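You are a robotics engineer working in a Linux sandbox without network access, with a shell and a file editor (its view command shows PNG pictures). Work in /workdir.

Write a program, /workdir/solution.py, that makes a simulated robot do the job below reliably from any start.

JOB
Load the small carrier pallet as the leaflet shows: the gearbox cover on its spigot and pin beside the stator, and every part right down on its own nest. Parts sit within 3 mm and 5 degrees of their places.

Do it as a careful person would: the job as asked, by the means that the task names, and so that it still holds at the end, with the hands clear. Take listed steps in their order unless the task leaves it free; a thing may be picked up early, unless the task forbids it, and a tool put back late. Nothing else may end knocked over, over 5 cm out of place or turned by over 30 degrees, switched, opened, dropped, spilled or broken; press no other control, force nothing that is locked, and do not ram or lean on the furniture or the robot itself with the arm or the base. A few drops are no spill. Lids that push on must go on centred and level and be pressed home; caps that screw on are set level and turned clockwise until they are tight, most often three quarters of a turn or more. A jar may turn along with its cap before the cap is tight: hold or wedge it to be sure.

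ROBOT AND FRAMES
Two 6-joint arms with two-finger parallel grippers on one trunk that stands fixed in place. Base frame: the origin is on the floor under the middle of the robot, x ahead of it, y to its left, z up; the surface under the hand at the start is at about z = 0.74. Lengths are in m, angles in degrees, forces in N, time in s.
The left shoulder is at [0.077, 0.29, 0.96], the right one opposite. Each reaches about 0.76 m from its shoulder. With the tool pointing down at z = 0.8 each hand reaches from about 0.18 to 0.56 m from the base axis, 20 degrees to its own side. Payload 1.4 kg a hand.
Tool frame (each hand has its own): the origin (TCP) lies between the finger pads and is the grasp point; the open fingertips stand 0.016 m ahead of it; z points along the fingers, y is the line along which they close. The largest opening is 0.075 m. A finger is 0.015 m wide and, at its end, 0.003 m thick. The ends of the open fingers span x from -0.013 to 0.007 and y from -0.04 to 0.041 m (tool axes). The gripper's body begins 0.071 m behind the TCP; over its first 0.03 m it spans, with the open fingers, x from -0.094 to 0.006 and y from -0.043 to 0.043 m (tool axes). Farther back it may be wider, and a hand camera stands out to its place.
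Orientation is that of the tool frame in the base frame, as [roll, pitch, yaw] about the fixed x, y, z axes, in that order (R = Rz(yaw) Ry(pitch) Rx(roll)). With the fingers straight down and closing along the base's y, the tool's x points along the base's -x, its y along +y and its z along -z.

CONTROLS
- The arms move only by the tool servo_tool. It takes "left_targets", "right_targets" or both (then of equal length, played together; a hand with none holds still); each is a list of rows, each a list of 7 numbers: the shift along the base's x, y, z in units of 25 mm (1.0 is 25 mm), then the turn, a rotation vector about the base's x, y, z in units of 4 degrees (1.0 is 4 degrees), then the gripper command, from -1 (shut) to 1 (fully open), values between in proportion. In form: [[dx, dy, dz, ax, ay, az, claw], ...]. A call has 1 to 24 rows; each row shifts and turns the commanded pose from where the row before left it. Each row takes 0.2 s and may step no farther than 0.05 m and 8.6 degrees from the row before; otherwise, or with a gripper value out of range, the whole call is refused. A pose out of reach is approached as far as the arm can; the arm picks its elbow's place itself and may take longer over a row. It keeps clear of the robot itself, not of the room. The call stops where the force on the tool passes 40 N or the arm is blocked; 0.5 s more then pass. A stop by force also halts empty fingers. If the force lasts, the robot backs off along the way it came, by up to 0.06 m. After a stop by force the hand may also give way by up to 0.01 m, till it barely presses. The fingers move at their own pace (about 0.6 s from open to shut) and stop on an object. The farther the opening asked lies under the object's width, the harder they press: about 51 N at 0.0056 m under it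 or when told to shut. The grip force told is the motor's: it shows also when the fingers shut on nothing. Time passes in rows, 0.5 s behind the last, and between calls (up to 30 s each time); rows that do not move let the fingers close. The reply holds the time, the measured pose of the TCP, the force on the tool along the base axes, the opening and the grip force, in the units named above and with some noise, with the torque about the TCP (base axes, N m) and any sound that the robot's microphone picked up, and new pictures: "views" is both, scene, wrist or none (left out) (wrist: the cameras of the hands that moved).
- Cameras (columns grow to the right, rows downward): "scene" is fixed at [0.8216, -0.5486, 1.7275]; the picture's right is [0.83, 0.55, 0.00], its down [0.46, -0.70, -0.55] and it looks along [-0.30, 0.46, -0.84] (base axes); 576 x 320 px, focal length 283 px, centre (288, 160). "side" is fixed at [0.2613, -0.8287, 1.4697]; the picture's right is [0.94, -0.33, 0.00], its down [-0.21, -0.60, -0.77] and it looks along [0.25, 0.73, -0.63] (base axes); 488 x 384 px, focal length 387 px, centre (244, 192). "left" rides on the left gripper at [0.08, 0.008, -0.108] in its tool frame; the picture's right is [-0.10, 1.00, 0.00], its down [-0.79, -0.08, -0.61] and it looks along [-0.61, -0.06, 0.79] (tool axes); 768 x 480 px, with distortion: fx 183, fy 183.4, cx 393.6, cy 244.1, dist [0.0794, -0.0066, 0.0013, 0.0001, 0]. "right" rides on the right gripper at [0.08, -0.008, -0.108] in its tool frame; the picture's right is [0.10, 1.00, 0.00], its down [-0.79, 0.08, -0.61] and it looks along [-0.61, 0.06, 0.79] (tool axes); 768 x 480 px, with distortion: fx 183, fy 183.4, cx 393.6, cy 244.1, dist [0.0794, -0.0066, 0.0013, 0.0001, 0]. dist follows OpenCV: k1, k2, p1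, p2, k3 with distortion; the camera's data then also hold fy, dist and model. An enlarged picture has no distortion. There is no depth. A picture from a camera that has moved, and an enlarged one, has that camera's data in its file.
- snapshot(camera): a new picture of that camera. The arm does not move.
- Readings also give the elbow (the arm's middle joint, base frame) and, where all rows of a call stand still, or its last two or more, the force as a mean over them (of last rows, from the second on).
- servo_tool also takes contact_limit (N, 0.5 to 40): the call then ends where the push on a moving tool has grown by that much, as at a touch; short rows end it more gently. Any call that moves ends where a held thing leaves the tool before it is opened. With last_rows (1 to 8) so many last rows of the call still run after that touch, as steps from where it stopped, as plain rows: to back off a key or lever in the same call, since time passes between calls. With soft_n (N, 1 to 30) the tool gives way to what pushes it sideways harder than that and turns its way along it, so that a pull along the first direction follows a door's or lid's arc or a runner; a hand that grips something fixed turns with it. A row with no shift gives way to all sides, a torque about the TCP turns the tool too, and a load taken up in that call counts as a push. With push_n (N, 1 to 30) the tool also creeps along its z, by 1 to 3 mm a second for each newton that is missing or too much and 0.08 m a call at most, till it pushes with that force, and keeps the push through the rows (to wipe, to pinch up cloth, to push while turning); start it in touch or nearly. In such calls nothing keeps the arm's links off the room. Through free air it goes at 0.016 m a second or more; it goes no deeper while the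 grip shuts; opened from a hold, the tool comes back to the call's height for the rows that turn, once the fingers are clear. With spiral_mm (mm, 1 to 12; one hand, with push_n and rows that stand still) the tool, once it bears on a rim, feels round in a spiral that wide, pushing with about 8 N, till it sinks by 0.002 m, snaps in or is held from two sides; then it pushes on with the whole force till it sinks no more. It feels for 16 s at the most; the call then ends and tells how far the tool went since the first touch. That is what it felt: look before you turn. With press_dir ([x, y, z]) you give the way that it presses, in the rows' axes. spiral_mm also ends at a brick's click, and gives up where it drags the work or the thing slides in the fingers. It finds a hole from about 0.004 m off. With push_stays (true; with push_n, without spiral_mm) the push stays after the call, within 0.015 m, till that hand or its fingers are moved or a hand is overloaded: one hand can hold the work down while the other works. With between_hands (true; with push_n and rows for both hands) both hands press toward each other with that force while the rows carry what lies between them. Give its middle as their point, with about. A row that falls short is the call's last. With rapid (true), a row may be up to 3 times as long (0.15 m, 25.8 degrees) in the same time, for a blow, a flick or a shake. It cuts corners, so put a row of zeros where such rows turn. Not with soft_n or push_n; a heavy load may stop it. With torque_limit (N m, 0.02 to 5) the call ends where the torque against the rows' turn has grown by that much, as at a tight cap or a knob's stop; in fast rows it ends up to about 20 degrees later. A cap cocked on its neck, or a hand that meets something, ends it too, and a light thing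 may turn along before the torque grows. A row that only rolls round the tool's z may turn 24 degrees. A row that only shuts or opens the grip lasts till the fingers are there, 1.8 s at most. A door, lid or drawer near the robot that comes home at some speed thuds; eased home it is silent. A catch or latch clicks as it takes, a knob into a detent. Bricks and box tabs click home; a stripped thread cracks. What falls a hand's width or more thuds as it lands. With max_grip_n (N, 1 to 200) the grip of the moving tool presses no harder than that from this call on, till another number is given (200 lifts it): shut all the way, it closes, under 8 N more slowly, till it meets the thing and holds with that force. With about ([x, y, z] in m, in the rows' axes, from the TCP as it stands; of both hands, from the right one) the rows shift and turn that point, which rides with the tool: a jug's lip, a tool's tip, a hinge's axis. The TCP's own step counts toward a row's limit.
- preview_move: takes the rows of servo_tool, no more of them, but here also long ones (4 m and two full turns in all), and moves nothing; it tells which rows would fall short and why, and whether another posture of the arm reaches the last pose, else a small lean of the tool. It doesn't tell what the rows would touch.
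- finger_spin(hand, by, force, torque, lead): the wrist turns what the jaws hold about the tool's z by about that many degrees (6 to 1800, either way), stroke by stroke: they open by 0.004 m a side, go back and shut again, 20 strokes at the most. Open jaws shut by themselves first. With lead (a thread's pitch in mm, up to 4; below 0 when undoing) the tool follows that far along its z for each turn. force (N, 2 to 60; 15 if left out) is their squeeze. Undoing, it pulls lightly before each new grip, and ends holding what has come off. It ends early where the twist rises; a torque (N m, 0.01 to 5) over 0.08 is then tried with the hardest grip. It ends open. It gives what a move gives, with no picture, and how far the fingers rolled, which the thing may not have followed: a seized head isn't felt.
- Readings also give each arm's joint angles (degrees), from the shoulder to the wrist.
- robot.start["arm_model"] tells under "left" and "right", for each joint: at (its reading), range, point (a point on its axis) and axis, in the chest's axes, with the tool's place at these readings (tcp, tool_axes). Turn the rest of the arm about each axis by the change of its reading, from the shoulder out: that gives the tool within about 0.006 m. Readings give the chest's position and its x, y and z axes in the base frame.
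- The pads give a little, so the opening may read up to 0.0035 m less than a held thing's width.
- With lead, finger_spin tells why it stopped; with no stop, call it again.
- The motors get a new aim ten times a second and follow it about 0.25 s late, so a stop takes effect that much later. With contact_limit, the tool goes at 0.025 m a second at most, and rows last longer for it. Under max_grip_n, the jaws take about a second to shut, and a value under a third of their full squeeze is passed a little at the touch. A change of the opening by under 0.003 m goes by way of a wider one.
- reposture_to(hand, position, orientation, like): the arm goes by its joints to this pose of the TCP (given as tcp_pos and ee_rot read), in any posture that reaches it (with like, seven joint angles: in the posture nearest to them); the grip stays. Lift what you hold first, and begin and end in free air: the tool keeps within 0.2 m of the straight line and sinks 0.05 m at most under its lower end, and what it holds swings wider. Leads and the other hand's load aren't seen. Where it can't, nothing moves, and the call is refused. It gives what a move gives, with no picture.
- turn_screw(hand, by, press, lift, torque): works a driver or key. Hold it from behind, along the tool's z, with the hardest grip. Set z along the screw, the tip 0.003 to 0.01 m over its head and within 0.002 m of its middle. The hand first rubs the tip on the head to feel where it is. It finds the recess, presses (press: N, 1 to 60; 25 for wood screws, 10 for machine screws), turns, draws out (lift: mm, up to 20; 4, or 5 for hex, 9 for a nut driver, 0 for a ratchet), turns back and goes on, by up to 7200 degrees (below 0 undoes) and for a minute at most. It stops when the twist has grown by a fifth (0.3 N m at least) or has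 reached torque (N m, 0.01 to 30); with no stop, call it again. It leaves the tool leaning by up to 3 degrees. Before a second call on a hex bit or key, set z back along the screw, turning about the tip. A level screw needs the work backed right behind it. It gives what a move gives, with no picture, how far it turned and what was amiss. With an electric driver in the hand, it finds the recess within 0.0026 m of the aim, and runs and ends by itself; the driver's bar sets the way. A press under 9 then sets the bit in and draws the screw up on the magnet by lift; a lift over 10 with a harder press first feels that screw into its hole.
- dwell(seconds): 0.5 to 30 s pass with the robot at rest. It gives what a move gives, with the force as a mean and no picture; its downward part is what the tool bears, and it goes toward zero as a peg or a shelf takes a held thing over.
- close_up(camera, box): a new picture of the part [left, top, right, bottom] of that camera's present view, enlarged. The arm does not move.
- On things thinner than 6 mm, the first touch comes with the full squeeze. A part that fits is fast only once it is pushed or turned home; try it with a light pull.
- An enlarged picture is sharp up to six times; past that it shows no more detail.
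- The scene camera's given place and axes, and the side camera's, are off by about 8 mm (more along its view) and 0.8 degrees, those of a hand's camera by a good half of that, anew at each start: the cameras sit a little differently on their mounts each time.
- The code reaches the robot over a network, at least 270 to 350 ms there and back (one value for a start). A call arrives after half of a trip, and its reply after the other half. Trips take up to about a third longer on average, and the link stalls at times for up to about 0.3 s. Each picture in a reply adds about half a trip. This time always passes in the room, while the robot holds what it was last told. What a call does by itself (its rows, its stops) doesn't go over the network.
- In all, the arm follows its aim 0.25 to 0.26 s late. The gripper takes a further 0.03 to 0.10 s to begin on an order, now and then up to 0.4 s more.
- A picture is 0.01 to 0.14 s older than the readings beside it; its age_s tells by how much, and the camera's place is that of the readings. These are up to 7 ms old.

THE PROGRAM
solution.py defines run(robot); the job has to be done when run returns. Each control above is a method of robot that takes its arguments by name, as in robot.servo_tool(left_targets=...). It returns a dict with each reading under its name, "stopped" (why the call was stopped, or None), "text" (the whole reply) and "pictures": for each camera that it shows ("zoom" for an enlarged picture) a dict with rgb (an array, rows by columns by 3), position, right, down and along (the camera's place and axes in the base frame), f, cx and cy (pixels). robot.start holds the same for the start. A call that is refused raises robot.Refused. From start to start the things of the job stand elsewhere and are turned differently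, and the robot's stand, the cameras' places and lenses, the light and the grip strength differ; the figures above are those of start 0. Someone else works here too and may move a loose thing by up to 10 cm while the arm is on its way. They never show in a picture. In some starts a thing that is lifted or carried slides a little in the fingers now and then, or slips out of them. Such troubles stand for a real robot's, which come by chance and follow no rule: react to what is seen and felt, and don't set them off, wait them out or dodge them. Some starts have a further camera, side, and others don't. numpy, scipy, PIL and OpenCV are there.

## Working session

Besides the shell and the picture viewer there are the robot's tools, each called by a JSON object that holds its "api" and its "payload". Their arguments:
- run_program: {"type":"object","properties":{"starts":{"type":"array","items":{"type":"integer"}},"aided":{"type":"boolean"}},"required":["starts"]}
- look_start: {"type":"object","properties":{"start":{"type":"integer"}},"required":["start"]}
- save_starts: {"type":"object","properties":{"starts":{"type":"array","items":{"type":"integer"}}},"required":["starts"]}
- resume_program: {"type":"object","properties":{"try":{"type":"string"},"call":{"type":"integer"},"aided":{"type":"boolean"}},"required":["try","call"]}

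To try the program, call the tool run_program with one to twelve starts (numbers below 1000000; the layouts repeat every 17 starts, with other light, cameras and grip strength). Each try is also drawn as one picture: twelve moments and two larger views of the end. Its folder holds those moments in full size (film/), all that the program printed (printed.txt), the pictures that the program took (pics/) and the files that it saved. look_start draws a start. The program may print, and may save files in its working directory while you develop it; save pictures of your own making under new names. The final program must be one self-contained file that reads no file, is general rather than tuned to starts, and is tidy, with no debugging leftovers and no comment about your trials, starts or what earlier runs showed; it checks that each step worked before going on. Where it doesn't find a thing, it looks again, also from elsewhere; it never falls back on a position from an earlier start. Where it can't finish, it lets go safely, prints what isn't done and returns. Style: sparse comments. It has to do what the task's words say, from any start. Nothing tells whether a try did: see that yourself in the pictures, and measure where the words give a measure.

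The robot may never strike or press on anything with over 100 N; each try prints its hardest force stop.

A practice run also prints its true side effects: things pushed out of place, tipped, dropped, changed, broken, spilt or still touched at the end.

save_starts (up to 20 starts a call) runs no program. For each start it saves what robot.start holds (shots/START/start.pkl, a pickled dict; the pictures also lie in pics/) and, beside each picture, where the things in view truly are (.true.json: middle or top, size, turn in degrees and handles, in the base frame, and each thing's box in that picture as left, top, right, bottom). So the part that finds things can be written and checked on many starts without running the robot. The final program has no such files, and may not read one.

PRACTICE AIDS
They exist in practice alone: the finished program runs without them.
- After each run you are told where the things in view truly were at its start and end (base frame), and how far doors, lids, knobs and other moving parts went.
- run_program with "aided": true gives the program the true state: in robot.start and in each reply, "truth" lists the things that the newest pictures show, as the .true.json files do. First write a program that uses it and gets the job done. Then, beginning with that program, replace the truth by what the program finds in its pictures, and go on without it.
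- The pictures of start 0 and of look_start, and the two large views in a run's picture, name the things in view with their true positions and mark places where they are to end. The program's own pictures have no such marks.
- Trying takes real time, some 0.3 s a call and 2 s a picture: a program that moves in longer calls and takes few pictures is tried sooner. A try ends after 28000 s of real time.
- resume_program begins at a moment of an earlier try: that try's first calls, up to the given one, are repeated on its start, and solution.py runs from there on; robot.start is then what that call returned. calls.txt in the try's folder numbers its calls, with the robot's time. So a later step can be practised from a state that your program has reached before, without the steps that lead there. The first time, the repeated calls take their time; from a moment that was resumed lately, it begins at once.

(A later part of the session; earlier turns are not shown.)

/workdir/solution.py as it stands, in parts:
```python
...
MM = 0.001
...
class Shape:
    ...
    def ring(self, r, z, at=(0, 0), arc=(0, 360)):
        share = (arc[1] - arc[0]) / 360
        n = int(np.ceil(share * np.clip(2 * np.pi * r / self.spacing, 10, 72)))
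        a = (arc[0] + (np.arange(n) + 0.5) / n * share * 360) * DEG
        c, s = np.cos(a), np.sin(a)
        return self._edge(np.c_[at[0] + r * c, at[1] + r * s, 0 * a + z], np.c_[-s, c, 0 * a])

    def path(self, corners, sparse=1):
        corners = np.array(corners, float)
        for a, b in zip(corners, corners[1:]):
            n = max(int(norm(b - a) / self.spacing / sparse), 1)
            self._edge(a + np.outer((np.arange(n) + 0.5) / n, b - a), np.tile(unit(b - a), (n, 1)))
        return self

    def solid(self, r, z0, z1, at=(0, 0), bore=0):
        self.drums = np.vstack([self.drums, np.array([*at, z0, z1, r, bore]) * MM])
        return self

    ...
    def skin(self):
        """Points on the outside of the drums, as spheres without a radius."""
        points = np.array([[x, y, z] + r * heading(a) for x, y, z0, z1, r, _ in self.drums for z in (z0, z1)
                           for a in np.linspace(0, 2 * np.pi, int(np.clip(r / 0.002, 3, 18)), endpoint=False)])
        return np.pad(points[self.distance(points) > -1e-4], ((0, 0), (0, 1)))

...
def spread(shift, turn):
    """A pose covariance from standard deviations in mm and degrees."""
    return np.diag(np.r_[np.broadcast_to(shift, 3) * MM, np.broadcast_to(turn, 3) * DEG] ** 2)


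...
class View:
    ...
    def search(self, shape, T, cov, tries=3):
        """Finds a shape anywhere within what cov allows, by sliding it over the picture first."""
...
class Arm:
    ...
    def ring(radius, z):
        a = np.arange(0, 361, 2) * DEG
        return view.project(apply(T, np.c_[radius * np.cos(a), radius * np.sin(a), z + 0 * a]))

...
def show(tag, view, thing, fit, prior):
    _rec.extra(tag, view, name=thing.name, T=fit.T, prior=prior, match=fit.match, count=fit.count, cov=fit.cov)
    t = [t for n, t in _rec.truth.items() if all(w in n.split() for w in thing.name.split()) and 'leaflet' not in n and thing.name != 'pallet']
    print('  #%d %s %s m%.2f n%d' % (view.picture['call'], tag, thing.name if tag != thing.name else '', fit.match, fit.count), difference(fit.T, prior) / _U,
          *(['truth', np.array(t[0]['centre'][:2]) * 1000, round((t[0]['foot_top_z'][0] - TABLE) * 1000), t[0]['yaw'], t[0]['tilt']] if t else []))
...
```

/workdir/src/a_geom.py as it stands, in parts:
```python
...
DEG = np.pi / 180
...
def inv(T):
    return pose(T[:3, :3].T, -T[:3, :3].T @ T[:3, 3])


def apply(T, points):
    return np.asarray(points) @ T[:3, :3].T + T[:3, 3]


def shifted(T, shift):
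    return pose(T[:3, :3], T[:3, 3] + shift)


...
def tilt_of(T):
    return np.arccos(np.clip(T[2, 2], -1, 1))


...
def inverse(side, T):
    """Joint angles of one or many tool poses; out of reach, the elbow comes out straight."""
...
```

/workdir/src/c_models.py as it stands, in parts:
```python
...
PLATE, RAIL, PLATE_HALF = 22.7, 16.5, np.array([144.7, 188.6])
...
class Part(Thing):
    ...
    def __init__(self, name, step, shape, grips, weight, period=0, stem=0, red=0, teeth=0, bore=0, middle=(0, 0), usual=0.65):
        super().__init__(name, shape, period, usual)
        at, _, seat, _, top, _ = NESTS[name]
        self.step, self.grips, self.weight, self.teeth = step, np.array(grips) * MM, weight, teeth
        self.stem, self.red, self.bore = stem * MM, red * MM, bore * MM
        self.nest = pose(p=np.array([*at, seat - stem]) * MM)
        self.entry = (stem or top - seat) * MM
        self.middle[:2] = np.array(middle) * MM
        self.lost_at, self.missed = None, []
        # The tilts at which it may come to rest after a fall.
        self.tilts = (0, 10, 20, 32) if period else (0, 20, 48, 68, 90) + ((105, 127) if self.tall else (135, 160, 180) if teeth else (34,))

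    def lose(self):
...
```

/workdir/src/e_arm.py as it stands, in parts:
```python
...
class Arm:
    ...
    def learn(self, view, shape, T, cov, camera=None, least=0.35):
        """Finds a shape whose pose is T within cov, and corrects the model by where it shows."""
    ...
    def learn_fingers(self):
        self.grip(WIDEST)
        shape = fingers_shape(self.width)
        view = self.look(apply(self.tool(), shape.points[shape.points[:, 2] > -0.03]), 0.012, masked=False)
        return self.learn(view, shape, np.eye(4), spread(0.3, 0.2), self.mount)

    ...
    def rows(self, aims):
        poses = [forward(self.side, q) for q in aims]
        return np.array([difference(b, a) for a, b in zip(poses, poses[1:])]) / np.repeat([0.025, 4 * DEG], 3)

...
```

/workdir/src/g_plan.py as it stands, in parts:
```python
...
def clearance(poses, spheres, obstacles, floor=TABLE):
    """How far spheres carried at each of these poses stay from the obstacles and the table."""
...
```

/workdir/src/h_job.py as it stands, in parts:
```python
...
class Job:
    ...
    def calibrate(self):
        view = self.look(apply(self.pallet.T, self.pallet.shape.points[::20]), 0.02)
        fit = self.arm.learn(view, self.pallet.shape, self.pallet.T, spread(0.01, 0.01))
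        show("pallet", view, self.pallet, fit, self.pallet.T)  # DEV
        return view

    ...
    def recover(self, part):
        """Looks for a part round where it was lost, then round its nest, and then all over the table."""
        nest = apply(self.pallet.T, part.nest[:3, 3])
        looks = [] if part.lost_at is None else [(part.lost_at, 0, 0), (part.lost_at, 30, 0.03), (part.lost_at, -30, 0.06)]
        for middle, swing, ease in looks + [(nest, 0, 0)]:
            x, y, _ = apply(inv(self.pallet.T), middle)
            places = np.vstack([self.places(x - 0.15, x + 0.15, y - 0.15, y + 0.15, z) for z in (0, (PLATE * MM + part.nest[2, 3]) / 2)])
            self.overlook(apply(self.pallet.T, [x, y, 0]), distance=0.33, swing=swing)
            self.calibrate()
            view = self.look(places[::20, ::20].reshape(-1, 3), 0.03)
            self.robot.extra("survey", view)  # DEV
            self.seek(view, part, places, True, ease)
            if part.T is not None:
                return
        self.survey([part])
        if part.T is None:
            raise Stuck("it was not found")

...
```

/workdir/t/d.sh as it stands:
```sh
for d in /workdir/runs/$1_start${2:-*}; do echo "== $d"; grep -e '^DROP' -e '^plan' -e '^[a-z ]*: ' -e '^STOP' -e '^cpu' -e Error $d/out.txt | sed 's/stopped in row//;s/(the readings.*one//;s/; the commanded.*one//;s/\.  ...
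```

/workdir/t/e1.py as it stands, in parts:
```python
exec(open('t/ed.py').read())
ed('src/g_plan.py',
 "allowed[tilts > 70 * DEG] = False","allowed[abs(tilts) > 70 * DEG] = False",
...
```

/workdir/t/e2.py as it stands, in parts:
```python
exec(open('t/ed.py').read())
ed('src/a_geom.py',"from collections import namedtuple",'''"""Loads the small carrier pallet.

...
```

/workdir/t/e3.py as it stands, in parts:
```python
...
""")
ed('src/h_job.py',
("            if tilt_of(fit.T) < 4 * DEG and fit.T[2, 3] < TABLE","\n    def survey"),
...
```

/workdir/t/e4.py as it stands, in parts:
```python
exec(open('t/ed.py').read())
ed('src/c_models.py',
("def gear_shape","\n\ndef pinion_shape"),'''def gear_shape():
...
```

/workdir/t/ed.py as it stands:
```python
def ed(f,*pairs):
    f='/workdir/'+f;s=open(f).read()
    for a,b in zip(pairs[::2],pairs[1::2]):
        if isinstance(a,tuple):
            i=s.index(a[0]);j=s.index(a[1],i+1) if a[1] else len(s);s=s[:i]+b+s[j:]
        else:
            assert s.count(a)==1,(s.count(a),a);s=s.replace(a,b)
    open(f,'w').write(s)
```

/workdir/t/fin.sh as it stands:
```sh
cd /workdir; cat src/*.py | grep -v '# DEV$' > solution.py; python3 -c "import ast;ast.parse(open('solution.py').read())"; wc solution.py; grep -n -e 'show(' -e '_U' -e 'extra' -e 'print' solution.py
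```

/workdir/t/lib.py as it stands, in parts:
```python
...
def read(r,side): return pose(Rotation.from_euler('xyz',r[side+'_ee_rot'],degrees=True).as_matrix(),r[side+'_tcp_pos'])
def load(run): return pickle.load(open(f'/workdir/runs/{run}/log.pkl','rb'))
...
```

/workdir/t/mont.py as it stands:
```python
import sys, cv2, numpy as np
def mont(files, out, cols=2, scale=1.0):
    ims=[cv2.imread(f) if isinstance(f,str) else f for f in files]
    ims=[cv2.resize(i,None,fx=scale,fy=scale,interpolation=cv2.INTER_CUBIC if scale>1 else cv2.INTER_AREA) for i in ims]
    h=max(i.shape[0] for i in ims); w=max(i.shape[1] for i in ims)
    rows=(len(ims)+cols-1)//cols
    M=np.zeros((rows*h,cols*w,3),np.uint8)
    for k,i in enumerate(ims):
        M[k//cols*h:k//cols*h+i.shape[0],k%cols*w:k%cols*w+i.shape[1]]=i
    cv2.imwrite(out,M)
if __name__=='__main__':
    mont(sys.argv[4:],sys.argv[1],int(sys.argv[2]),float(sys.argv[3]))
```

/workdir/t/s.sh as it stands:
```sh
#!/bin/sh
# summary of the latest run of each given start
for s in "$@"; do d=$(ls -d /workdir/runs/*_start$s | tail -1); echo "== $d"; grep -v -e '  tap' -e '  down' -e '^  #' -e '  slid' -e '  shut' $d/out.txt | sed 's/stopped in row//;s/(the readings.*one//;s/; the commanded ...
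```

{"api": "run_program", "payload": {"starts": [210,224,227,236,238,240,251,253]}}

```text
start 210: the program ran to its end; ended at 968 s after 481 calls; force stops 0; side effects: none; picture: runs/041_start210/film.png
truly, at the start (base frame, m): small gearbox cover middle [0.68, 0.312, 0.763], turned 9.0 degrees; small wound stator middle [0.723, -0.399, 0.762], turned -82.0 degrees; small end shield middle [0.426, 0.239, 0.756], turned 62.0 degrees; small drive gear middle [0.313, -0.269, 0.753], turned 67.0 degrees; pinion shaft middle [0.281, -0.371, 0.77], turned -24.0 degrees; finished rotor middle [0.453, -0.366, 0.766], turned 91.0 degrees; wide sealed bearing middle [0.521, -0.532, 0.747], turned -68.0 degrees; narrow sealed bearing middle [0.413, -0.285, 0.745], turned -148.0 degrees; small carrier pallet middle [0.57, -0.05, 0.766], turned -90.0 degrees
truly, at the end (base frame, m): small gearbox cover middle [0.64, 0.033, 0.801], turned -90.0 degrees; small wound stator middle [0.638, -0.155, 0.789], turned -89.0 degrees; small end shield middle [0.496, 0.068, 0.79], turned -90.0 degrees; small drive gear middle [0.518, -0.042, 0.783], turned 80.0 degrees; pinion shaft middle [0.454, -0.042, 0.794], turned 63.0 degrees; finished rotor middle [0.486, -0.12, 0.806], turned -100.0 degrees; wide sealed bearing middle [0.52, -0.198, 0.777], turned -27.0 degrees; narrow sealed bearing middle [0.456, -0.198, 0.775], turned -136.0 degrees
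narrow bearing m0.71 n203 [-0.1  0.3 -0.8 -0.3  0.7  0. ]
The pallet is loaded.

start 224: the program ran to its end; ended at 1045 s after 539 calls; force stops 0; side effects: none; picture: runs/041_start224/film.png
truly, at the start (base frame, m): small gearbox cover middle [0.691, 0.373, 0.763], turned -20.0 degrees; small wound stator middle [0.746, -0.343, 0.762], turned -17.0 degrees; small end shield middle [0.484, 0.45, 0.756], turned 78.0 degrees; small drive gear middle [0.451, -0.288, 0.753], turned -41.0 degrees; pinion shaft middle [0.34, -0.387, 0.781], turned 93.0 degrees; finished rotor middle [0.562, -0.176, 0.768], turned -4.0 degrees; wide sealed bearing middle [0.332, -0.175, 0.747], turned 102.0 degrees; narrow sealed bearing middle [0.33, -0.398, 0.745], turned 51.0 degrees; small carrier pallet middle [0.57, 0.05, 0.766], turned -90.0 degrees
truly, at the end (base frame, m): small gearbox cover middle [0.64, 0.133, 0.801], turned -90.0 degrees; small wound stator middle [0.639, -0.054, 0.789], turned -89.0 degrees; small end shield middle [0.495, 0.168, 0.79], turned -90.0 degrees; small drive gear middle [0.518, 0.058, 0.783], turned -1.0 degrees; pinion shaft middle [0.454, 0.058, 0.794], turned 163.0 degrees; finished rotor middle [0.486, -0.02, 0.806], turned -44.0 degrees; wide sealed bearing middle [0.52, -0.098, 0.777], turned 102.0 degrees; narrow sealed bearing middle [0.456, -0.098, 0.775], turned 86.0 degrees
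narrow bearing m0.73 n203 [-0.4  0.6 -0.4 -0.2  0.6 -0. ]
The pallet is loaded.

start 227: the program ran to its end; ended at 927 s after 454 calls; force stops 0; side effects: none; picture: runs/041_start227/film.png
truly, at the start (base frame, m): small gearbox cover middle [0.68, 0.312, 0.763], turned 9.0 degrees; small wound stator middle [0.723, -0.399, 0.762], turned -82.0 degrees; small end shield middle [0.426, 0.239, 0.756], turned 62.0 degrees; small drive gear middle [0.313, -0.269, 0.753], turned 67.0 degrees; pinion shaft middle [0.281, -0.371, 0.77], turned -24.0 degrees; finished rotor middle [0.453, -0.366, 0.766], turned 91.0 degrees; wide sealed bearing middle [0.521, -0.532, 0.747], turned -68.0 degrees; narrow sealed bearing middle [0.413, -0.285, 0.745], turned -148.0 degrees; small carrier pallet middle [0.57, -0.05, 0.766], turned -90.0 degrees
truly, at the end (base frame, m): small gearbox cover middle [0.64, 0.033, 0.801], turned -90.0 degrees; small wound stator middle [0.638, -0.155, 0.789], turned -89.0 degrees; small end shield middle [0.496, 0.068, 0.79], turned -90.0 degrees; small drive gear middle [0.518, -0.042, 0.783], turned 74.0 degrees; pinion shaft middle [0.454, -0.042, 0.794], turned 61.0 degrees; finished rotor middle [0.486, -0.12, 0.806], turned -122.0 degrees; wide sealed bearing middle [0.52, -0.198, 0.777], turned -28.0 degrees; narrow sealed bearing middle [0.456, -0.198, 0.775], turned -137.0 degrees
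narrow bearing m0.78 n205 [ 0.  -0.2 -0.9 -0.3  0.6  0. ]
The pallet is loaded.

start 236: the program ran to its end; ended at 917 s after 478 calls; force stops 0; side effects: none; picture: runs/041_start236/film.png
truly, at the start (base frame, m): small gearbox cover middle [0.792, 0.352, 0.763], turned -7.0 degrees; small wound stator middle [0.75, -0.362, 0.762], turned -133.0 degrees; small end shield middle [0.383, 0.281, 0.756], turned -30.0 degrees; small drive gear middle [0.406, -0.188, 0.753], turned -176.0 degrees; pinion shaft middle [0.375, -0.372, 0.77], turned 9.0 degrees; finished rotor middle [0.539, -0.287, 0.782], turned -154.0 degrees; wide sealed bearing middle [0.521, -0.409, 0.747], turned -67.0 degrees; narrow sealed bearing middle [0.563, -0.521, 0.745], turned -39.0 degrees; small carrier pallet middle [0.62, 0.0, 0.766], turned -90.0 degrees
truly, at the end (base frame, m): small gearbox cover middle [0.69, 0.083, 0.801], turned -90.0 degrees; small wound stator middle [0.69, -0.105, 0.789], turned -89.0 degrees; small end shield middle [0.546, 0.118, 0.79], turned -90.0 degrees; small drive gear middle [0.568, 0.008, 0.783], turned -162.0 degrees; pinion shaft middle [0.504, 0.008, 0.794], turned 57.0 degrees; finished rotor middle [0.536, -0.07, 0.806], turned -106.0 degrees; wide sealed bearing middle [0.57, -0.148, 0.777], turned -39.0 degrees; narrow sealed bearing middle [0.506, -0.148, 0.775], turned 9.0 degrees
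narrow bearing m0.80 n200 [-0.   0.3 -0.5 -0.3  0.4  0. ]
The pallet is loaded.

start 238: the program ran to its end; ended at 864 s after 453 calls; force stops 0; side effects: none; picture: runs/041_start238/film.png
truly, at the start (base frame, m): small gearbox cover middle [0.706, 0.401, 0.763], turned -121.0 degrees; small wound stator middle [0.763, -0.279, 0.762], turned -50.0 degrees; small end shield middle [0.516, 0.432, 0.756], turned 89.0 degrees; small drive gear middle [0.354, -0.143, 0.753], turned 139.0 degrees; pinion shaft middle [0.469, -0.273, 0.77], turned -132.0 degrees; finished rotor middle [0.376, -0.295, 0.782], turned 0.0 degrees; wide sealed bearing middle [0.392, -0.439, 0.747], turned -6.0 degrees; narrow sealed bearing middle [0.467, -0.396, 0.745], turned -79.0 degrees; small carrier pallet middle [0.57, 0.05, 0.766], turned -90.0 degrees
truly, at the end (base frame, m): small gearbox cover middle [0.64, 0.133, 0.801], turned -90.0 degrees; small wound stator middle [0.64, -0.055, 0.789], turned -90.0 degrees; small end shield middle [0.496, 0.168, 0.79], turned -90.0 degrees; small drive gear middle [0.518, 0.058, 0.783], turned 164.0 degrees; pinion shaft middle [0.454, 0.058, 0.794], turned -92.0 degrees; finished rotor middle [0.486, -0.02, 0.806], turned 31.0 degrees; wide sealed bearing middle [0.52, -0.098, 0.777], turned 40.0 degrees; narrow sealed bearing middle [0.456, -0.098, 0.775], turned -38.0 degrees
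narrow bearing m0.79 n206 [ 0.4 -0.  -0.6 -0.3  0.6 -0. ]
The pallet is loaded.

start 240: the program ran to its end; ended at 836 s after 419 calls; force stops 0; side effects: none; picture: runs/041_start240/film.png
truly, at the start (base frame, m): small gearbox cover middle [0.752, 0.369, 0.763], turned 27.0 degrees; small wound stator middle [0.794, -0.38, 0.762], turned -121.0 degrees; small end shield middle [0.468, 0.305, 0.756], turned 155.0 degrees; small drive gear middle [0.349, -0.206, 0.753], turned 139.0 degrees; pinion shaft middle [0.454, -0.443, 0.77], turned -102.0 degrees; finished rotor middle [0.408, -0.055, 0.782], turned 164.0 degrees; wide sealed bearing middle [0.496, -0.266, 0.747], turned -143.0 degrees; narrow sealed bearing middle [0.516, -0.376, 0.745], turned 120.0 degrees; small carrier pallet middle [0.62, 0.0, 0.766], turned -90.0 degrees
truly, at the end (base frame, m): small gearbox cover middle [0.69, 0.083, 0.801], turned -90.0 degrees; small wound stator middle [0.688, -0.105, 0.789], turned -90.0 degrees; small end shield middle [0.546, 0.118, 0.79], turned -90.0 degrees; small drive gear middle [0.568, 0.008, 0.783], turned 154.0 degrees; pinion shaft middle [0.504, 0.008, 0.794], turned -46.0 degrees; finished rotor middle [0.536, -0.07, 0.806], turned 165.0 degrees; wide sealed bearing middle [0.57, -0.148, 0.777], turned -132.0 degrees; narrow sealed bearing middle [0.506, -0.148, 0.775], turned 150.0 degrees
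narrow bearing m0.74 n203 [ 0.2  0.9 -0.4 -0.4  0.8 -0. ]
The pallet is loaded.

start 251: the program ran to its end; ended at 910 s after 466 calls; force stops 0; side effects: none; picture: runs/041_start251/film.png
truly, at the start (base frame, m): small gearbox cover middle [0.775, 0.434, 0.763], turned 35.0 degrees; small wound stator middle [0.787, -0.331, 0.762], turned -144.0 degrees; small end shield middle [0.499, 0.376, 0.756], turned -52.0 degrees; small drive gear middle [0.499, -0.263, 0.753], turned 154.0 degrees; pinion shaft middle [0.39, -0.056, 0.77], turned 153.0 degrees; finished rotor middle [0.402, -0.36, 0.782], turned -21.0 degrees; wide sealed bearing middle [0.54, -0.488, 0.747], turned 148.0 degrees; narrow sealed bearing middle [0.374, -0.266, 0.745], turned -46.0 degrees; small carrier pallet middle [0.62, 0.05, 0.766], turned -90.0 degrees
truly, at the end (base frame, m): small gearbox cover middle [0.69, 0.133, 0.801], turned -90.0 degrees; small wound stator middle [0.689, -0.055, 0.789], turned -90.0 degrees; small end shield middle [0.546, 0.168, 0.79], turned -90.0 degrees; small drive gear middle [0.568, 0.058, 0.783], turned -176.0 degrees; pinion shaft middle [0.504, 0.058, 0.794], turned 172.0 degrees; finished rotor middle [0.536, -0.02, 0.806], turned 14.0 degrees; wide sealed bearing middle [0.57, -0.098, 0.777], turned -168.0 degrees; narrow sealed bearing middle [0.506, -0.098, 0.775], turned -27.0 degrees
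4 check pinion m0.62 n184 [ 0.7 -0.1  0.  -0.2  0.2  0.2]
The pallet is loaded.

start 253: the program ran to its end; ended at 966 s after 462 calls; force stops 0; side effects: none; picture: runs/041_start253/film.png
truly, at the start (base frame, m): small gearbox cover middle [0.791, 0.352, 0.763], turned -7.0 degrees; small wound stator middle [0.75, -0.361, 0.762], turned -133.0 degrees; small end shield middle [0.383, 0.281, 0.756], turned -30.0 degrees; small drive gear middle [0.406, -0.188, 0.753], turned -176.0 degrees; pinion shaft middle [0.375, -0.372, 0.77], turned 9.0 degrees; finished rotor middle [0.539, -0.287, 0.782], turned -154.0 degrees; wide sealed bearing middle [0.522, -0.408, 0.747], turned -67.0 degrees; narrow sealed bearing middle [0.563, -0.521, 0.745], turned -39.0 degrees; small carrier pallet middle [0.62, 0.0, 0.766], turned -90.0 degrees
truly, at the end (base frame, m): small gearbox cover middle [0.69, 0.083, 0.801], turned -90.0 degrees; small wound stator middle [0.689, -0.105, 0.789], turned -89.0 degrees; small end shield middle [0.546, 0.118, 0.79], turned -89.0 degrees; small drive gear middle [0.568, 0.008, 0.783], turned -162.0 degrees; pinion shaft middle [0.504, 0.008, 0.794], turned 56.0 degrees; finished rotor middle [0.536, -0.07, 0.806], turned -105.0 degrees; wide sealed bearing middle [0.57, -0.148, 0.777], turned -35.0 degrees; narrow sealed bearing middle [0.506, -0.148, 0.775], turned 9.0 degrees
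narrow bearing m0.78 n204 [ 0.   0.9 -0.7 -0.6  0.6 -0. ]
The pallet is loaded.
```

```bash
cd /workdir; cat src/*.py | grep -v '# DEV$' > t/final_v4.py; N=60 t/s.sh 210 224 227 236 238 240 251 253 | grep -v -e '^plan' -e '^cpu' -e adrift -e 'is loaded' -e 'settle [89] ' -e pulled | cut -c1-100
```

```text
== /workdir/runs/041_start210
STOP  10 (left hand): the held thing left the tool [-6.7 38.3 93.6 46.5 -1.5 -34.2]
shield: it slipped out of the fingers
== /workdir/runs/041_start224
  settle 14 [0.7 2.6 -1.8 -0.3 -0.2 0.4]
STOP  10 (right hand): the arm was blocked [-6.2 70.6 47 13.9 7.9 10.6]
STOP  2 (right hand): the arm was blocked [-6.2 82.7 21.3 31 7.8 10.6]
  settle 12 [1 -0.8 1.5 0.2 -0.6 -0 ]
STOP  10 (right hand): the held thing left the tool [16.6 55.2 56.6 54.8 -5.7 -68.5]
rotor: it slipped out of the fingers
rotor: it is not where it was
shield: it is not where it was
== /workdir/runs/041_start227
STOP  10 (right hand): the arm was blocked [-7.6 65.8 54.2 15.2 -13 -17.7]
shield: it is not where it was
== /workdir/runs/041_start236
  hooked [0.3 -0.8 2.2 -0.4 -0 0 ] [7 78 43 7 1 -84.] 52
  settle 10 [1.8 0.7 0.5 0 -1.2 0.1]
stator: it has turned too far in the fingers
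STOP  20 (right hand): the arm was blocked [23.4 56.1 70.4 -0.7 7.7 1.6]
  settle 11 [1.2 0.3 0.7 -0 -0.1 -0.1]
== /workdir/runs/041_start238
  settle 11 [1.2 -0.7 2.4 -0.2 -0.3 -0.1]
  settle 10 [-0.7 0.6 -2.1 0 0.1 0.1]
  hooked [-1.5 -1 -1.7 0.2 0.5 -0.1] [-3 78 44 7 -1 89.] 51
== /workdir/runs/041_start240
  hooked [-1 -0.7 -5 0.3 0.3 0.1] [-11 80 43 -5 -2 84.] 58
== /workdir/runs/041_start251
  settle 10 [-0.2 0.1 -1.3 -0.1 -0.1 0.1]
  hooked [-0.2 -0.4 -3.5 -0.1 0 -0.1] [-7 78 44 1 -2 90.] 53
STOP  2 (right hand): the arm was blocked [19.8 66.4 48.9 15.3 8 8.4]
== /workdir/runs/041_start253
  hooked [0.5 1.7 -1.7 -0.4 0.1 0 ] [7 76 45 6 1 -83.] 52
STOP  8 (right hand): the held thing left the tool [-3.7 69 38.5 13.7 21.8 16.6]
stator: it slipped out of the fingers
  hooked [1 0.1 0.4 0.3 0.1 -0.1] [-9 75 44 13 -1 86.] 45
STOP  10 (right hand): the held thing left the tool [8.4 59.8 45.1 27.7 42.4 38.9]
stator: it slipped out of the fingers
  settle 11 [0.6 -0.2 1.4 0 -0.4 0 ]
```

```bash
cd /workdir; grep -B3 -A9 'row 10 (right hand): the arm was blocked' runs/041_start224/out.txt | cut -c1-130; python3 - <<'E'
exec(open('t/lib.py').read())
np.set_printoptions(precision=1)
for run in '041_start224','041_start251':
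  L=load(run)
  b=[i for i,l in enumerate(L) if 'blocked' in (l[2].get('stopped') or '')][0]
  for i in range(b-1,b+6):
    n,k,r,_=L[i]
    if 'clock' in r: print(i,n[:6],len(k.get('right_targets',[])),r['clock'],np.array(r['right_tcp_pos'])*1000,inverse('right',read(r,'right'))/DEG,'STOP' if r['stopped'] else '',np.array(k.get('position',[]))*1000, np.array(k['right_targets'])[:2,:3].ravel()*25 if 'right_targets' in k else '')
E
```

```text
      tap [0.2 0.2 0. -0.4 -0. -0. ] [0. -0. -0. -0. 0. -0.] [0. 0.9 0.1 -0.2 0.5 0.6]
  settle 14 [0.7 2.6 -1.8 -0.3 -0.2 0.4]
  shut [0.3 -0.5 -1.8 -0.3 -0.2 -0. ] 27.1
STOP stopped in row 10 (right hand): the arm was blocked; the commanded pose is now the measured one [-6.2 70.6 47. 13.9 7.9 10.6]
      tap [0. -1.6 -0.4 -1.1 0. 0. ] [0. 1.1 -9.8 2.7 -0.1 0.1] [-0.2 1.2 0.1 0.2 0.5 0.6]
      tap [0. 0.8 0.6 2.6 0. -0. ] [0. 3.9 -7.2 6.5 -0.1 0. ] [-0.2 1.2 -1. 0.3 0.5 0.6]
      tap [-0. 0.4 0.4 1.5 0. 0. ] [0. 2.2 -6.8 4.4 0.1 0. ] [-0.2 0.5 -0.5 -0.3 0.5 0.6]
STOP stopped in row 2 (right hand): the arm was blocked; the commanded pose is now the measured one [-6.2 82.7 21.3 31. 7.8 10.6]
      tap [0. -2. -0.4 -0.6 0. 0. ] [0. -2.3 5.3 -1.2 -0. 0.1] [-0.2 0.8 -0.6 0.4 0.5 0.6]
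  #145 held w26.6 stator m0.77 n437 [6.4 -2.1 1.4 -0.9 -7.7 -1. ]
  #148 held w26.6 stator m0.75 n436 [0. -0. -0.1 0. 0. 0.1]
  #149 pallet m0.00 n0 [0. 0. 0. 0. 0. 0.]
      tap [-0.2 0.6 -0. -0.9 0.9 0.3] [-0.1 0.6 -0. -0.8 0.5 0. ] [-0.2 -0.2 -0.2 0. 0.5 0.6]
136 servo_ 3 329.7 [ 729.1 -385.3  792.8] [-6.  71.1 49.2  7.7  7.9 10.6]  [] [0. 0. 0. 0. 0. 0.]
137 servo_ 10 333.1 [ 720.  -385.6  796.7] [-6.1 70.6 46.8 14.   7.8 10.6] STOP [] [27.1 -7.6 91.1 -0.6  0.1  5. ]
138 repost 0 334.1 [ 720.1 -385.3  798.3] [-6.1 70.3 47.3 13.6  7.8 10.7]  [ 745.5 -386.3  847.3] 
139 servo_ 2 335.4 [ 746.6 -389.6  845.7] [-6.2 71.7 37.2 16.5  7.8 10.7]  [] [ 25.8  -3.7 119.2 -17.    1.6 -90.3]
140 servo_ 2 336.7 [ 742.8 -388.4  834.5] [-6.2 75.6 30.  23.   7.7 10.7]  [] [-23.4   3.1 -79.6  28.1  -3.3  83.8]
141 servo_ 2 338.0 [ 745.5 -387.3  844.9] [-6.1 77.8 23.2 27.5  7.7 10.7]  [] [-21.3   2.9 -68.2  22.8  -2.7  68.7]
142 servo_ 2 339.7 [ 727.9 -385.8  792.6] [-6.1 82.7 21.3 31.   7.9 10.6] STOP [] [-22.7   2.6 -73.   23.4  -2.8  76.1]
224 servo_ 2 498.6 [694.8 -90.2 830.9] [19.7 66.1 49.6 12.8  8.   8.7]  [] [  4.9  -2.  -42.   -4.4   2.1  36.8]
225 servo_ 2 500.3 [689.5 -91.3 826.7] [19.8 66.4 48.8 15.3  7.9  8.4] STOP [] [ -7.9  -4.5  49.2   7.4   4.3 -39.2]
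226 repost 0 501.4 [689.7 -90.9 828.3] [19.8 66.2 49.  15.2  7.9  8.4]  [711.3 -81.5 877.6] 
227 servo_ 2 502.7 [690.8 -89.8 819.8] [19.8 67.3 49.  14.   8.   9. ]  [] [  8.   -0.3 -34.8  -2.8   2.   36.4]
228 servo_ 1 503.7 [690.1 -90.8 817.3] [19.8 67.4 49.  14.1  8.   8.9]  [] [-24.2  -9.4 -54.7]
229 servo_ 3 505.4 [690.1 -90.9 817.2] [19.8 67.4 49.1 14.1  8.   8.9]  [] [0. 0. 0. 0. 0. 0.]
230 servo_ 12 508.6 [691.6 -89.8 863.4] [19.8 64.9 43.5 21.8  8.   8.9]  [] [ 4.8  0.4 33.6 -0.3 -0.1  5.7]
```

```bash
cd /workdir; for s in 253 236; do awk '/plan stator/{f=1} /plan gear/{f=0} f' runs/041_start$s/out.txt | grep -v -e ' tap' -e ' down' -e pallet -e sight -e settle | sed 's/(the readings.*one//;s/; the commanded.*one//' | cut -c1-135 | head -40; echo; done
```

```text
plan stator 9.7/9.6 here 7.3 right tilt 50 [-42.5 26. ] [69. -105. 27. 0.] [-4. 72. 45. 12. 21. 16.] [14. 62. 59. 5. 2. 0.]
  slid [-1.5 1.9 -7.7 0.1 0.5 0. ]
  shut [-1. -0.7 -0.1 -0.2 0.1 -0.2] 27.7
STOP stopped in row 8 (right hand): the held thing left the tool [-3.7 69. 38.5 13.7 21.8 16.6]
stator: it slipped out of the fingers
  #129 seek 0.75 stator m0.75 n575 [0.8 -0.2 -0.9 -0.1 0.1 -0. ]
plan stator 39.3/22.6 here 20.2 right tilt 60 [42.5 26. ] [-220. -540. 0. -75.] [-10. 77. 41. 9. -36. -28.] [-46. 28. 141. -36. -43. -3
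  hooked [1. 0.1 0.4 0.3 0.1 -0.1] [-9. 75. 44. 13. -1. 86.] 45
  pulled [-2.7 -2.7 -3.6 0.3 0.9 -0.6] [-0.3 1.5 0.5 6.3 0.3 -0.6]
  #142 seek 0.76 stator m0.76 n565 [0.6 -0.2 -0.9 -0. -0. -0.1]
plan stator 6.9/5.0 here 2.6 right tilt 55 [-42.5 26. ] [69. -105. 27. 0.] [2. 71. 47. 25. 50. 48.] [19. 58. 71. -5. 22. 14.]
  slid [-2.9 -0.4 -8.3 -0.2 1. 0. ]
  shut [-0.8 -0.7 -0.3 -0.1 0.5 -0.5] 26.8
  #162 held w26.8 stator m0.66 n338 [-0.6 -0.5 0.2 -0.2 -0.4 0.2]
STOP stopped in row 10 (right hand): the held thing left the tool [8.4 59.8 45.1 27.7 42.4 38.9]
stator: it slipped out of the fingers
  #170 seek 0.75 stator m0.75 n532 [0.7 -0.3 -0.7 -0. -0.4 -0.5]
plan stator 5.1/4.8 here 2.4 right tilt 50 [42.5 26. ] [69. -105. 27. 0.] [8. 63. 63. 3. 22. 17.] [24. 65. 53. 9. 13. 9.]
  slid [-4.6 -0.6 -11. -0.2 1.2 0.1]
  shut [0.5 0.4 0.6 0. -0.2 0.3] 27.5
  #186 held w27.3 stator m0.69 n408 [3.4 1.9 -1.1 0. -3. 1.3]
  #188 held w27.3 stator m0.61 n414 [0.1 0.1 -0. 0.1 -0.2 0.6]
  #196 held w27.3 stator m0.64 n419 [0.8 0.1 -0.2 0.1 -1. 0.6]

plan stator 9.6/9.6 here 7.2 right tilt 50 [-42.5 26. ] [69. -105. 27. 0.] [-4. 72. 45. 12. 22. 16.] [14. 62. 60. 5. 2. 0.]
  slid [-1.3 1.3 -4.4 0.2 0.2 0.2]
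  shut [-0.1 -0.4 0.5 -0.2 0.5 -0.2] 27.7
  #138 held w27.0 stator m0.74 n446 [3.3 -4.2 -1.3 -3.3 -4.5 -2.8]
  #140 held w27.0 stator m0.68 n451 [0.1 0. -0.1 -0. -0.1 -0.2]
  #153 held w26.8 stator m0.68 n455 [3.3 0.8 -0.8 0.7 -3.8 -1.4]
stator: it has turned too far in the fingers
  #172 seek 0.79 stator m0.79 n571 [0.5 0.1 -0.7 0.1 0. 0.1]
plan stator 12.5/9.4 here 7.0 right tilt 60 [42.5 26. ] [69. -105. 27. 0.] [4. 76. 45. -1. 26. 14.] [22. 58. 74. -16. 5. 1.]
  slid [1.6 1.9 -2.8 0.1 -0.2 0.2]
  shut [0.6 1.5 0.5 0.4 0.2 0. ] 29.1
  #200 held w25.9 stator m0.69 n383 [4.4 -0.1 -4.4 0.4 -3.6 1.1]
STOP stopped in row 20 (right hand): the arm was blocked [23.4 56.1 70.4 -0.7 7.7 1.6]
  #202 held w25.8 stator m0.70 n419 [5.4 1.5 -2. 2.2 -5.5 2.8]
  #211 held w25.6 stator m0.71 n422 [0.4 0. -0.1 0.1 -0.4 0.3]
```

```bash
cd /workdir; for f in runs/0[234]*/out.txt; do if ! grep -q DROP $f; then s=$(grep 'slipped out' $f | cut -d: -f1 | tr '\n' ','); [ -n "$s" ] && echo -n "$(echo $f | cut -d/ -f2):$s  "; fi; done; echo; python3 - <<'E'
exec(open('t/lib.py').read())
for d in sorted(glob.glob('runs/04[01]_*')):
    L=load(d[5:]);print(d[14:],'%.0f'%np.median([l[2]['right_grip_force'] for l in L if l[2].get('right_grip_force',0)>20 and .024<l[2]['right_width']<.029]),end=' | ')
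E
```

```text
021_start11:shield,narrow bearing,  021_start16:stator,  027_start20:narrow bearing,pinion,  027_start30:stator,  027_start32:pinion,  030_start105:gear,  030_start110:rotor,  039_start208:wide bearing,  039_start216:shield,  040_start209:stator,  040_start210:stator,  040_start212:wide bearing,  041_start210:shield,  041_start224:rotor,  041_start253:stator,stator,  
209 51 | 210 59 | 211 51 | 212 53 | 219 53 | 221 51 | 223 53 | 230 52 | 234 59 | 210 59 | 224 60 | 227 59 | 236 53 | 238 51 | 240 48 | 251 59 | 253 53 | 
```

```bash
cd /workdir; sh t/fin.sh; python3 - <<'E'
import ast,re,collections
s=open('solution.py').read();t=ast.parse(s)
words=collections.Counter(re.findall(r'[A-Za-z_]\w*',s))
defs={n.name for n in ast.walk(t) if isinstance(n,(ast.FunctionDef,ast.ClassDef))}|{n.id for n in ast.walk(t) if isinstance(n,ast.Name) and isinstance(n.ctx,ast.Store)}|{n.arg for n in ast.walk(t) if isinstance(n,ast.arg)}
print('once:',[d for d in defs if words[d]<2])
st={n.attr for n in ast.walk(t) if isinstance(n,ast.Attribute) and isinstance(n.ctx,ast.Store)};ld={n.attr for n in ast.walk(t) if isinstance(n,ast.Attribute) and isinstance(n.ctx,ast.Load)}
print('attrs never read:',st-ld)
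for f in ast.walk(t):
    if isinstance(f,ast.FunctionDef):
        S={n.id for n in ast.walk(f) if isinstance(n,ast.Name) and isinstance(n.ctx,ast.Store)}|{a.arg for a in f.args.args};Ld={n.id for n in ast.walk(f) if isinstance(n,ast.Name) and isinstance(n.ctx,ast.Load)}
        if S-Ld-{'_','self'}: print(f.name,S-Ld-{'_','self'})
print(max(map(len,s.split('\n'))),sum(len(l)>130 for l in s.split('\n')))
E
grep -n '#' solution.py | grep -v -e '# -----' | cut -c1-150; grep -n -i -e 'open(' -e truth -e 'start ' -e trial solution.py
```

```text
 1608 10201 78533 solution.py
1556:                print(f"{part.name}: {hitch}")
1602:        print(f"Stopped: {hitch}")
1608:    print("Not on its nest: " + ", ".join(left) if left else "The pallet is loaded.")
once: []
attrs never read: {'stem'}
calibrate {'fit'}
140 11
103:STRAIGHTEST = 36 * DEG  # With a straighter elbow the arm gets hard to steer.
262:# Nests in mm: place, pad radius, pad top, spigot radius (a cup's bore), spigot top, chamfer.
435:        # The tilts at which it may come to rest after a fall.
546:        # Edges that fall on one another count once.
664:        # Joint offsets, flex per torque, the shoulder's pose, the camera's mount.
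685:    # The model of the true pose.
768:    # Moving.
827:            # A heavy load alone can keep the arm so far behind its aim that it is told as blocked.
1065:                # The outer finger belongs well between two lugs.
1070:                # On a shaft, the fingers' broad sides must not reach back to the body.
1123:            # No grasp turns a part right over, so it is let go just above the table, leaning enough to land upright.
1184:        # A part that has missed its spigot, cup or pin stands 8 mm higher there at least.
1188:    # Getting about.
1250:    # Finding things.
1326:                # Depth is the least sure measure, so what stands about on the table or its nest is set right on it.
1390:    # Moving parts.
1435:                # Pushing on the rim would only bend the wrist farther off.
592:        fit, known = Fit(T if start is None else start, cov), np.linalg.inv(cov)
834:        start = self.tool()
```

```bash
cd /workdir; python3 - <<'E'
import sys;sys.path.insert(0,'t')
from ed import ed
ed('src/c_models.py',"self.stem, self.red, self.bore = stem * MM, red * MM, bore * MM","self.red, self.bore = red * MM, bore * MM",
"""        self.tilts = (0, 10, 20, 32) if period else (0, 20, 48, 68, 90) + ((105, 127) if self.tall else (135, 160, 180) if teeth else (34,))
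""","""        further = (105, 127) if self.tall else (135, 160, 180) if teeth else (34,)
        self.tilts = (0, 10, 20, 32) if period else (0, 20, 48, 68, 90) + further
""")
ed('src/h_job.py',"""        fit = self.arm.learn(view, self.pallet.shape, self.pallet.T, spread(0.01, 0.01))
        show("pallet", view, self.pallet, fit, self.pallet.T)  # DEV
""","""        fit = (  # DEV
        self.arm.learn(view, self.pallet.shape, self.pallet.T, spread(0.01, 0.01))
        ); show("pallet", view, self.pallet, fit, self.pallet.T)  # DEV
""")
ed('src/e_arm.py',"        return self.learn(view, shape, np.eye(4)","        self.learn(view, shape, np.eye(4)")
E
sh t/fin.sh >/dev/null; awk 'length>130' solution.py
```

```text
    middles = np.array([apply(F, c) for F, c in zip(chain, np.c_[[0, 0, -0.05, 0, 0, 0], np.zeros(6), [0, 0.13, 0.12, 0.05, 0.03, 0.08]])])
    s = Shape().solid(52, 0, 40, bore=29).solid(55.2, 37.6, 41.2, bore=29).solid(40, 41, 44, bore=29).ring(43.6, 41.2).ring(52.6, 2.6)
            reply = self.robot.servo_tool(**{self.side + "_targets": [[*row, claw] for row in self.rows(batch).tolist()]}, rapid=True)
    corners = np.array([(8, 0, -45), (8, 0, 0), (8, 21, -50), (8, 6.4, -14), (7, 2, 15.5), (-8, 2.5, 15), (-68, 3, -54), (-25, 16, -50)])
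        tilts = (np.r_[-129, 129] if self.upturned else np.r_[-105:-70:15, 30:70:5, 75:110:15] if self.lying else np.r_[-25:70:5]) * DEG
        too_flat = (tools[..., 2, 0] > (0.9 if self.upturned else 0.53)) | (abs(tools[..., 2, 1]) > 0.5) | (tools[..., 2, 2] > -0.35)
        fits = [view.search(thing.shape, shifted(lead.T, ray * depth), spread(4, 5 if tilt_of(lead.T) > 4 * DEG else (1.5, 1.5, 3)))
        spots = [(0.08, -0.38), (-0.1, -0.44), (-0.25, -0.42), (-0.29, -0.12), (-0.25, 0.35), (0.08, 0.38), (-0.1, 0.44), (-0.29, 0.12)]
            places = np.vstack([self.places(x - 0.15, x + 0.15, y - 0.15, y + 0.15, z) for z in (0, (PLATE * MM + part.nest[2, 3]) / 2)])
                if clearance(np.linalg.inv(lifted) @ other.T, other.shape.skin(), [(part.shape, np.eye(4))], floor=-1).min() < -2 * MM:
```

```bash
cd /workdir; python3 - <<'E'
import sys;sys.path.insert(0,'t')
from ed import ed
ed('src/a_geom.py',"""    middles = np.array([apply(F, c) for F, c in zip(chain, np.c_[[0, 0, -0.05, 0, 0, 0], np.zeros(6), [0, 0.13, 0.12, 0.05, 0.03, 0.08]])])
""","""    offsets = np.c_[[0, 0, -0.05, 0, 0, 0], np.zeros(6), [0, 0.13, 0.12, 0.05, 0.03, 0.08]]
    middles = np.array([apply(F, offset) for F, offset in zip(chain, offsets)])
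""")
ed('src/c_models.py',".solid(40, 41, 44, bore=29).ring(43.6, 41.2)",".solid(40, 41, 44, bore=29)\n    s.ring(43.6, 41.2)")
ed('src/e_arm.py',"""            reply = self.robot.servo_tool(**{self.side + "_targets": [[*row, claw] for row in self.rows(batch).tolist()]}, rapid=True)
""","""            rows = [[*row, claw] for row in self.rows(batch).tolist()]
            reply = self.robot.servo_tool(**{self.side + "_targets": rows}, rapid=True)
""")
ed('src/g_plan.py',"(-8, 2.5, 15), (-68, 3, -54)","(-8, 2.5, 15),\n                        (-68, 3, -54)",
"""        tilts = (np.r_[-129, 129] if self.upturned else np.r_[-105:-70:15, 30:70:5, 75:110:15] if self.lying else np.r_[-25:70:5]) * DEG
""","""        tilts = DEG * (np.r_[-129, 129] if self.upturned else
                       np.r_[-105:-70:15, 30:70:5, 75:110:15] if self.lying else np.r_[-25:70:5])
""","""0.53)) | (abs(tools[..., 2, 1]) > 0.5)""","""0.53))
        too_flat |= (abs(tools[..., 2, 1]) > 0.5)""","too_flat = (tools[..., 2, 0] > (0.9 if self.upturned else 0.53))","too_flat = tools[..., 2, 0] > (0.9 if self.upturned else 0.53)")
ed('src/h_job.py',"""        fits = [view.search(thing.shape, shifted(lead.T, ray * depth), spread(4, 5 if tilt_of(lead.T) > 4 * DEG else (1.5, 1.5, 3)))
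""","""        fits = [view.search(thing.shape, shifted(lead.T, ray * depth),
                            spread(4, 5 if tilt_of(lead.T) > 4 * DEG else (1.5, 1.5, 3)))
""","(-0.29, -0.12), (-0.25, 0.35)","(-0.29, -0.12),\n                 (-0.25, 0.35)",
"""        for middle, swing, ease in looks + [(nest, 0, 0)]:
""","""        heights = 0, (PLATE * MM + part.nest[2, 3]) / 2
        for middle, swing, ease in looks + [(nest, 0, 0)]:
""","for z in (0, (PLATE * MM + part.nest[2, 3]) / 2)])","for z in heights])",
"""                if clearance(np.linalg.inv(lifted) @ other.T, other.shape.skin(), [(part.shape, np.eye(4))], floor=-1).min() < -2 * MM:
""","""                gaps = clearance(np.linalg.inv(lifted) @ other.T, other.shape.skin(), [(part.shape, np.eye(4))], floor=-1)
                if gaps.min() < -2 * MM:
""")
E
sh t/fin.sh | head -1; awk 'length>130' solution.py; cp solution.py t/final_v5.py; md5sum solution.py
cat > t/judge.py <<'E'
import sys,re,glob,numpy as np
for d in sorted(glob.glob('runs/%s_start*'%sys.argv[1])):
    print(d[5:],open(d+'/printed.txt').read().strip().replace('\n',' | '))
E
```

```text
 1619 10211 78744 solution.py
134845477cd6193367d3bb28c0d16576  solution.py
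```

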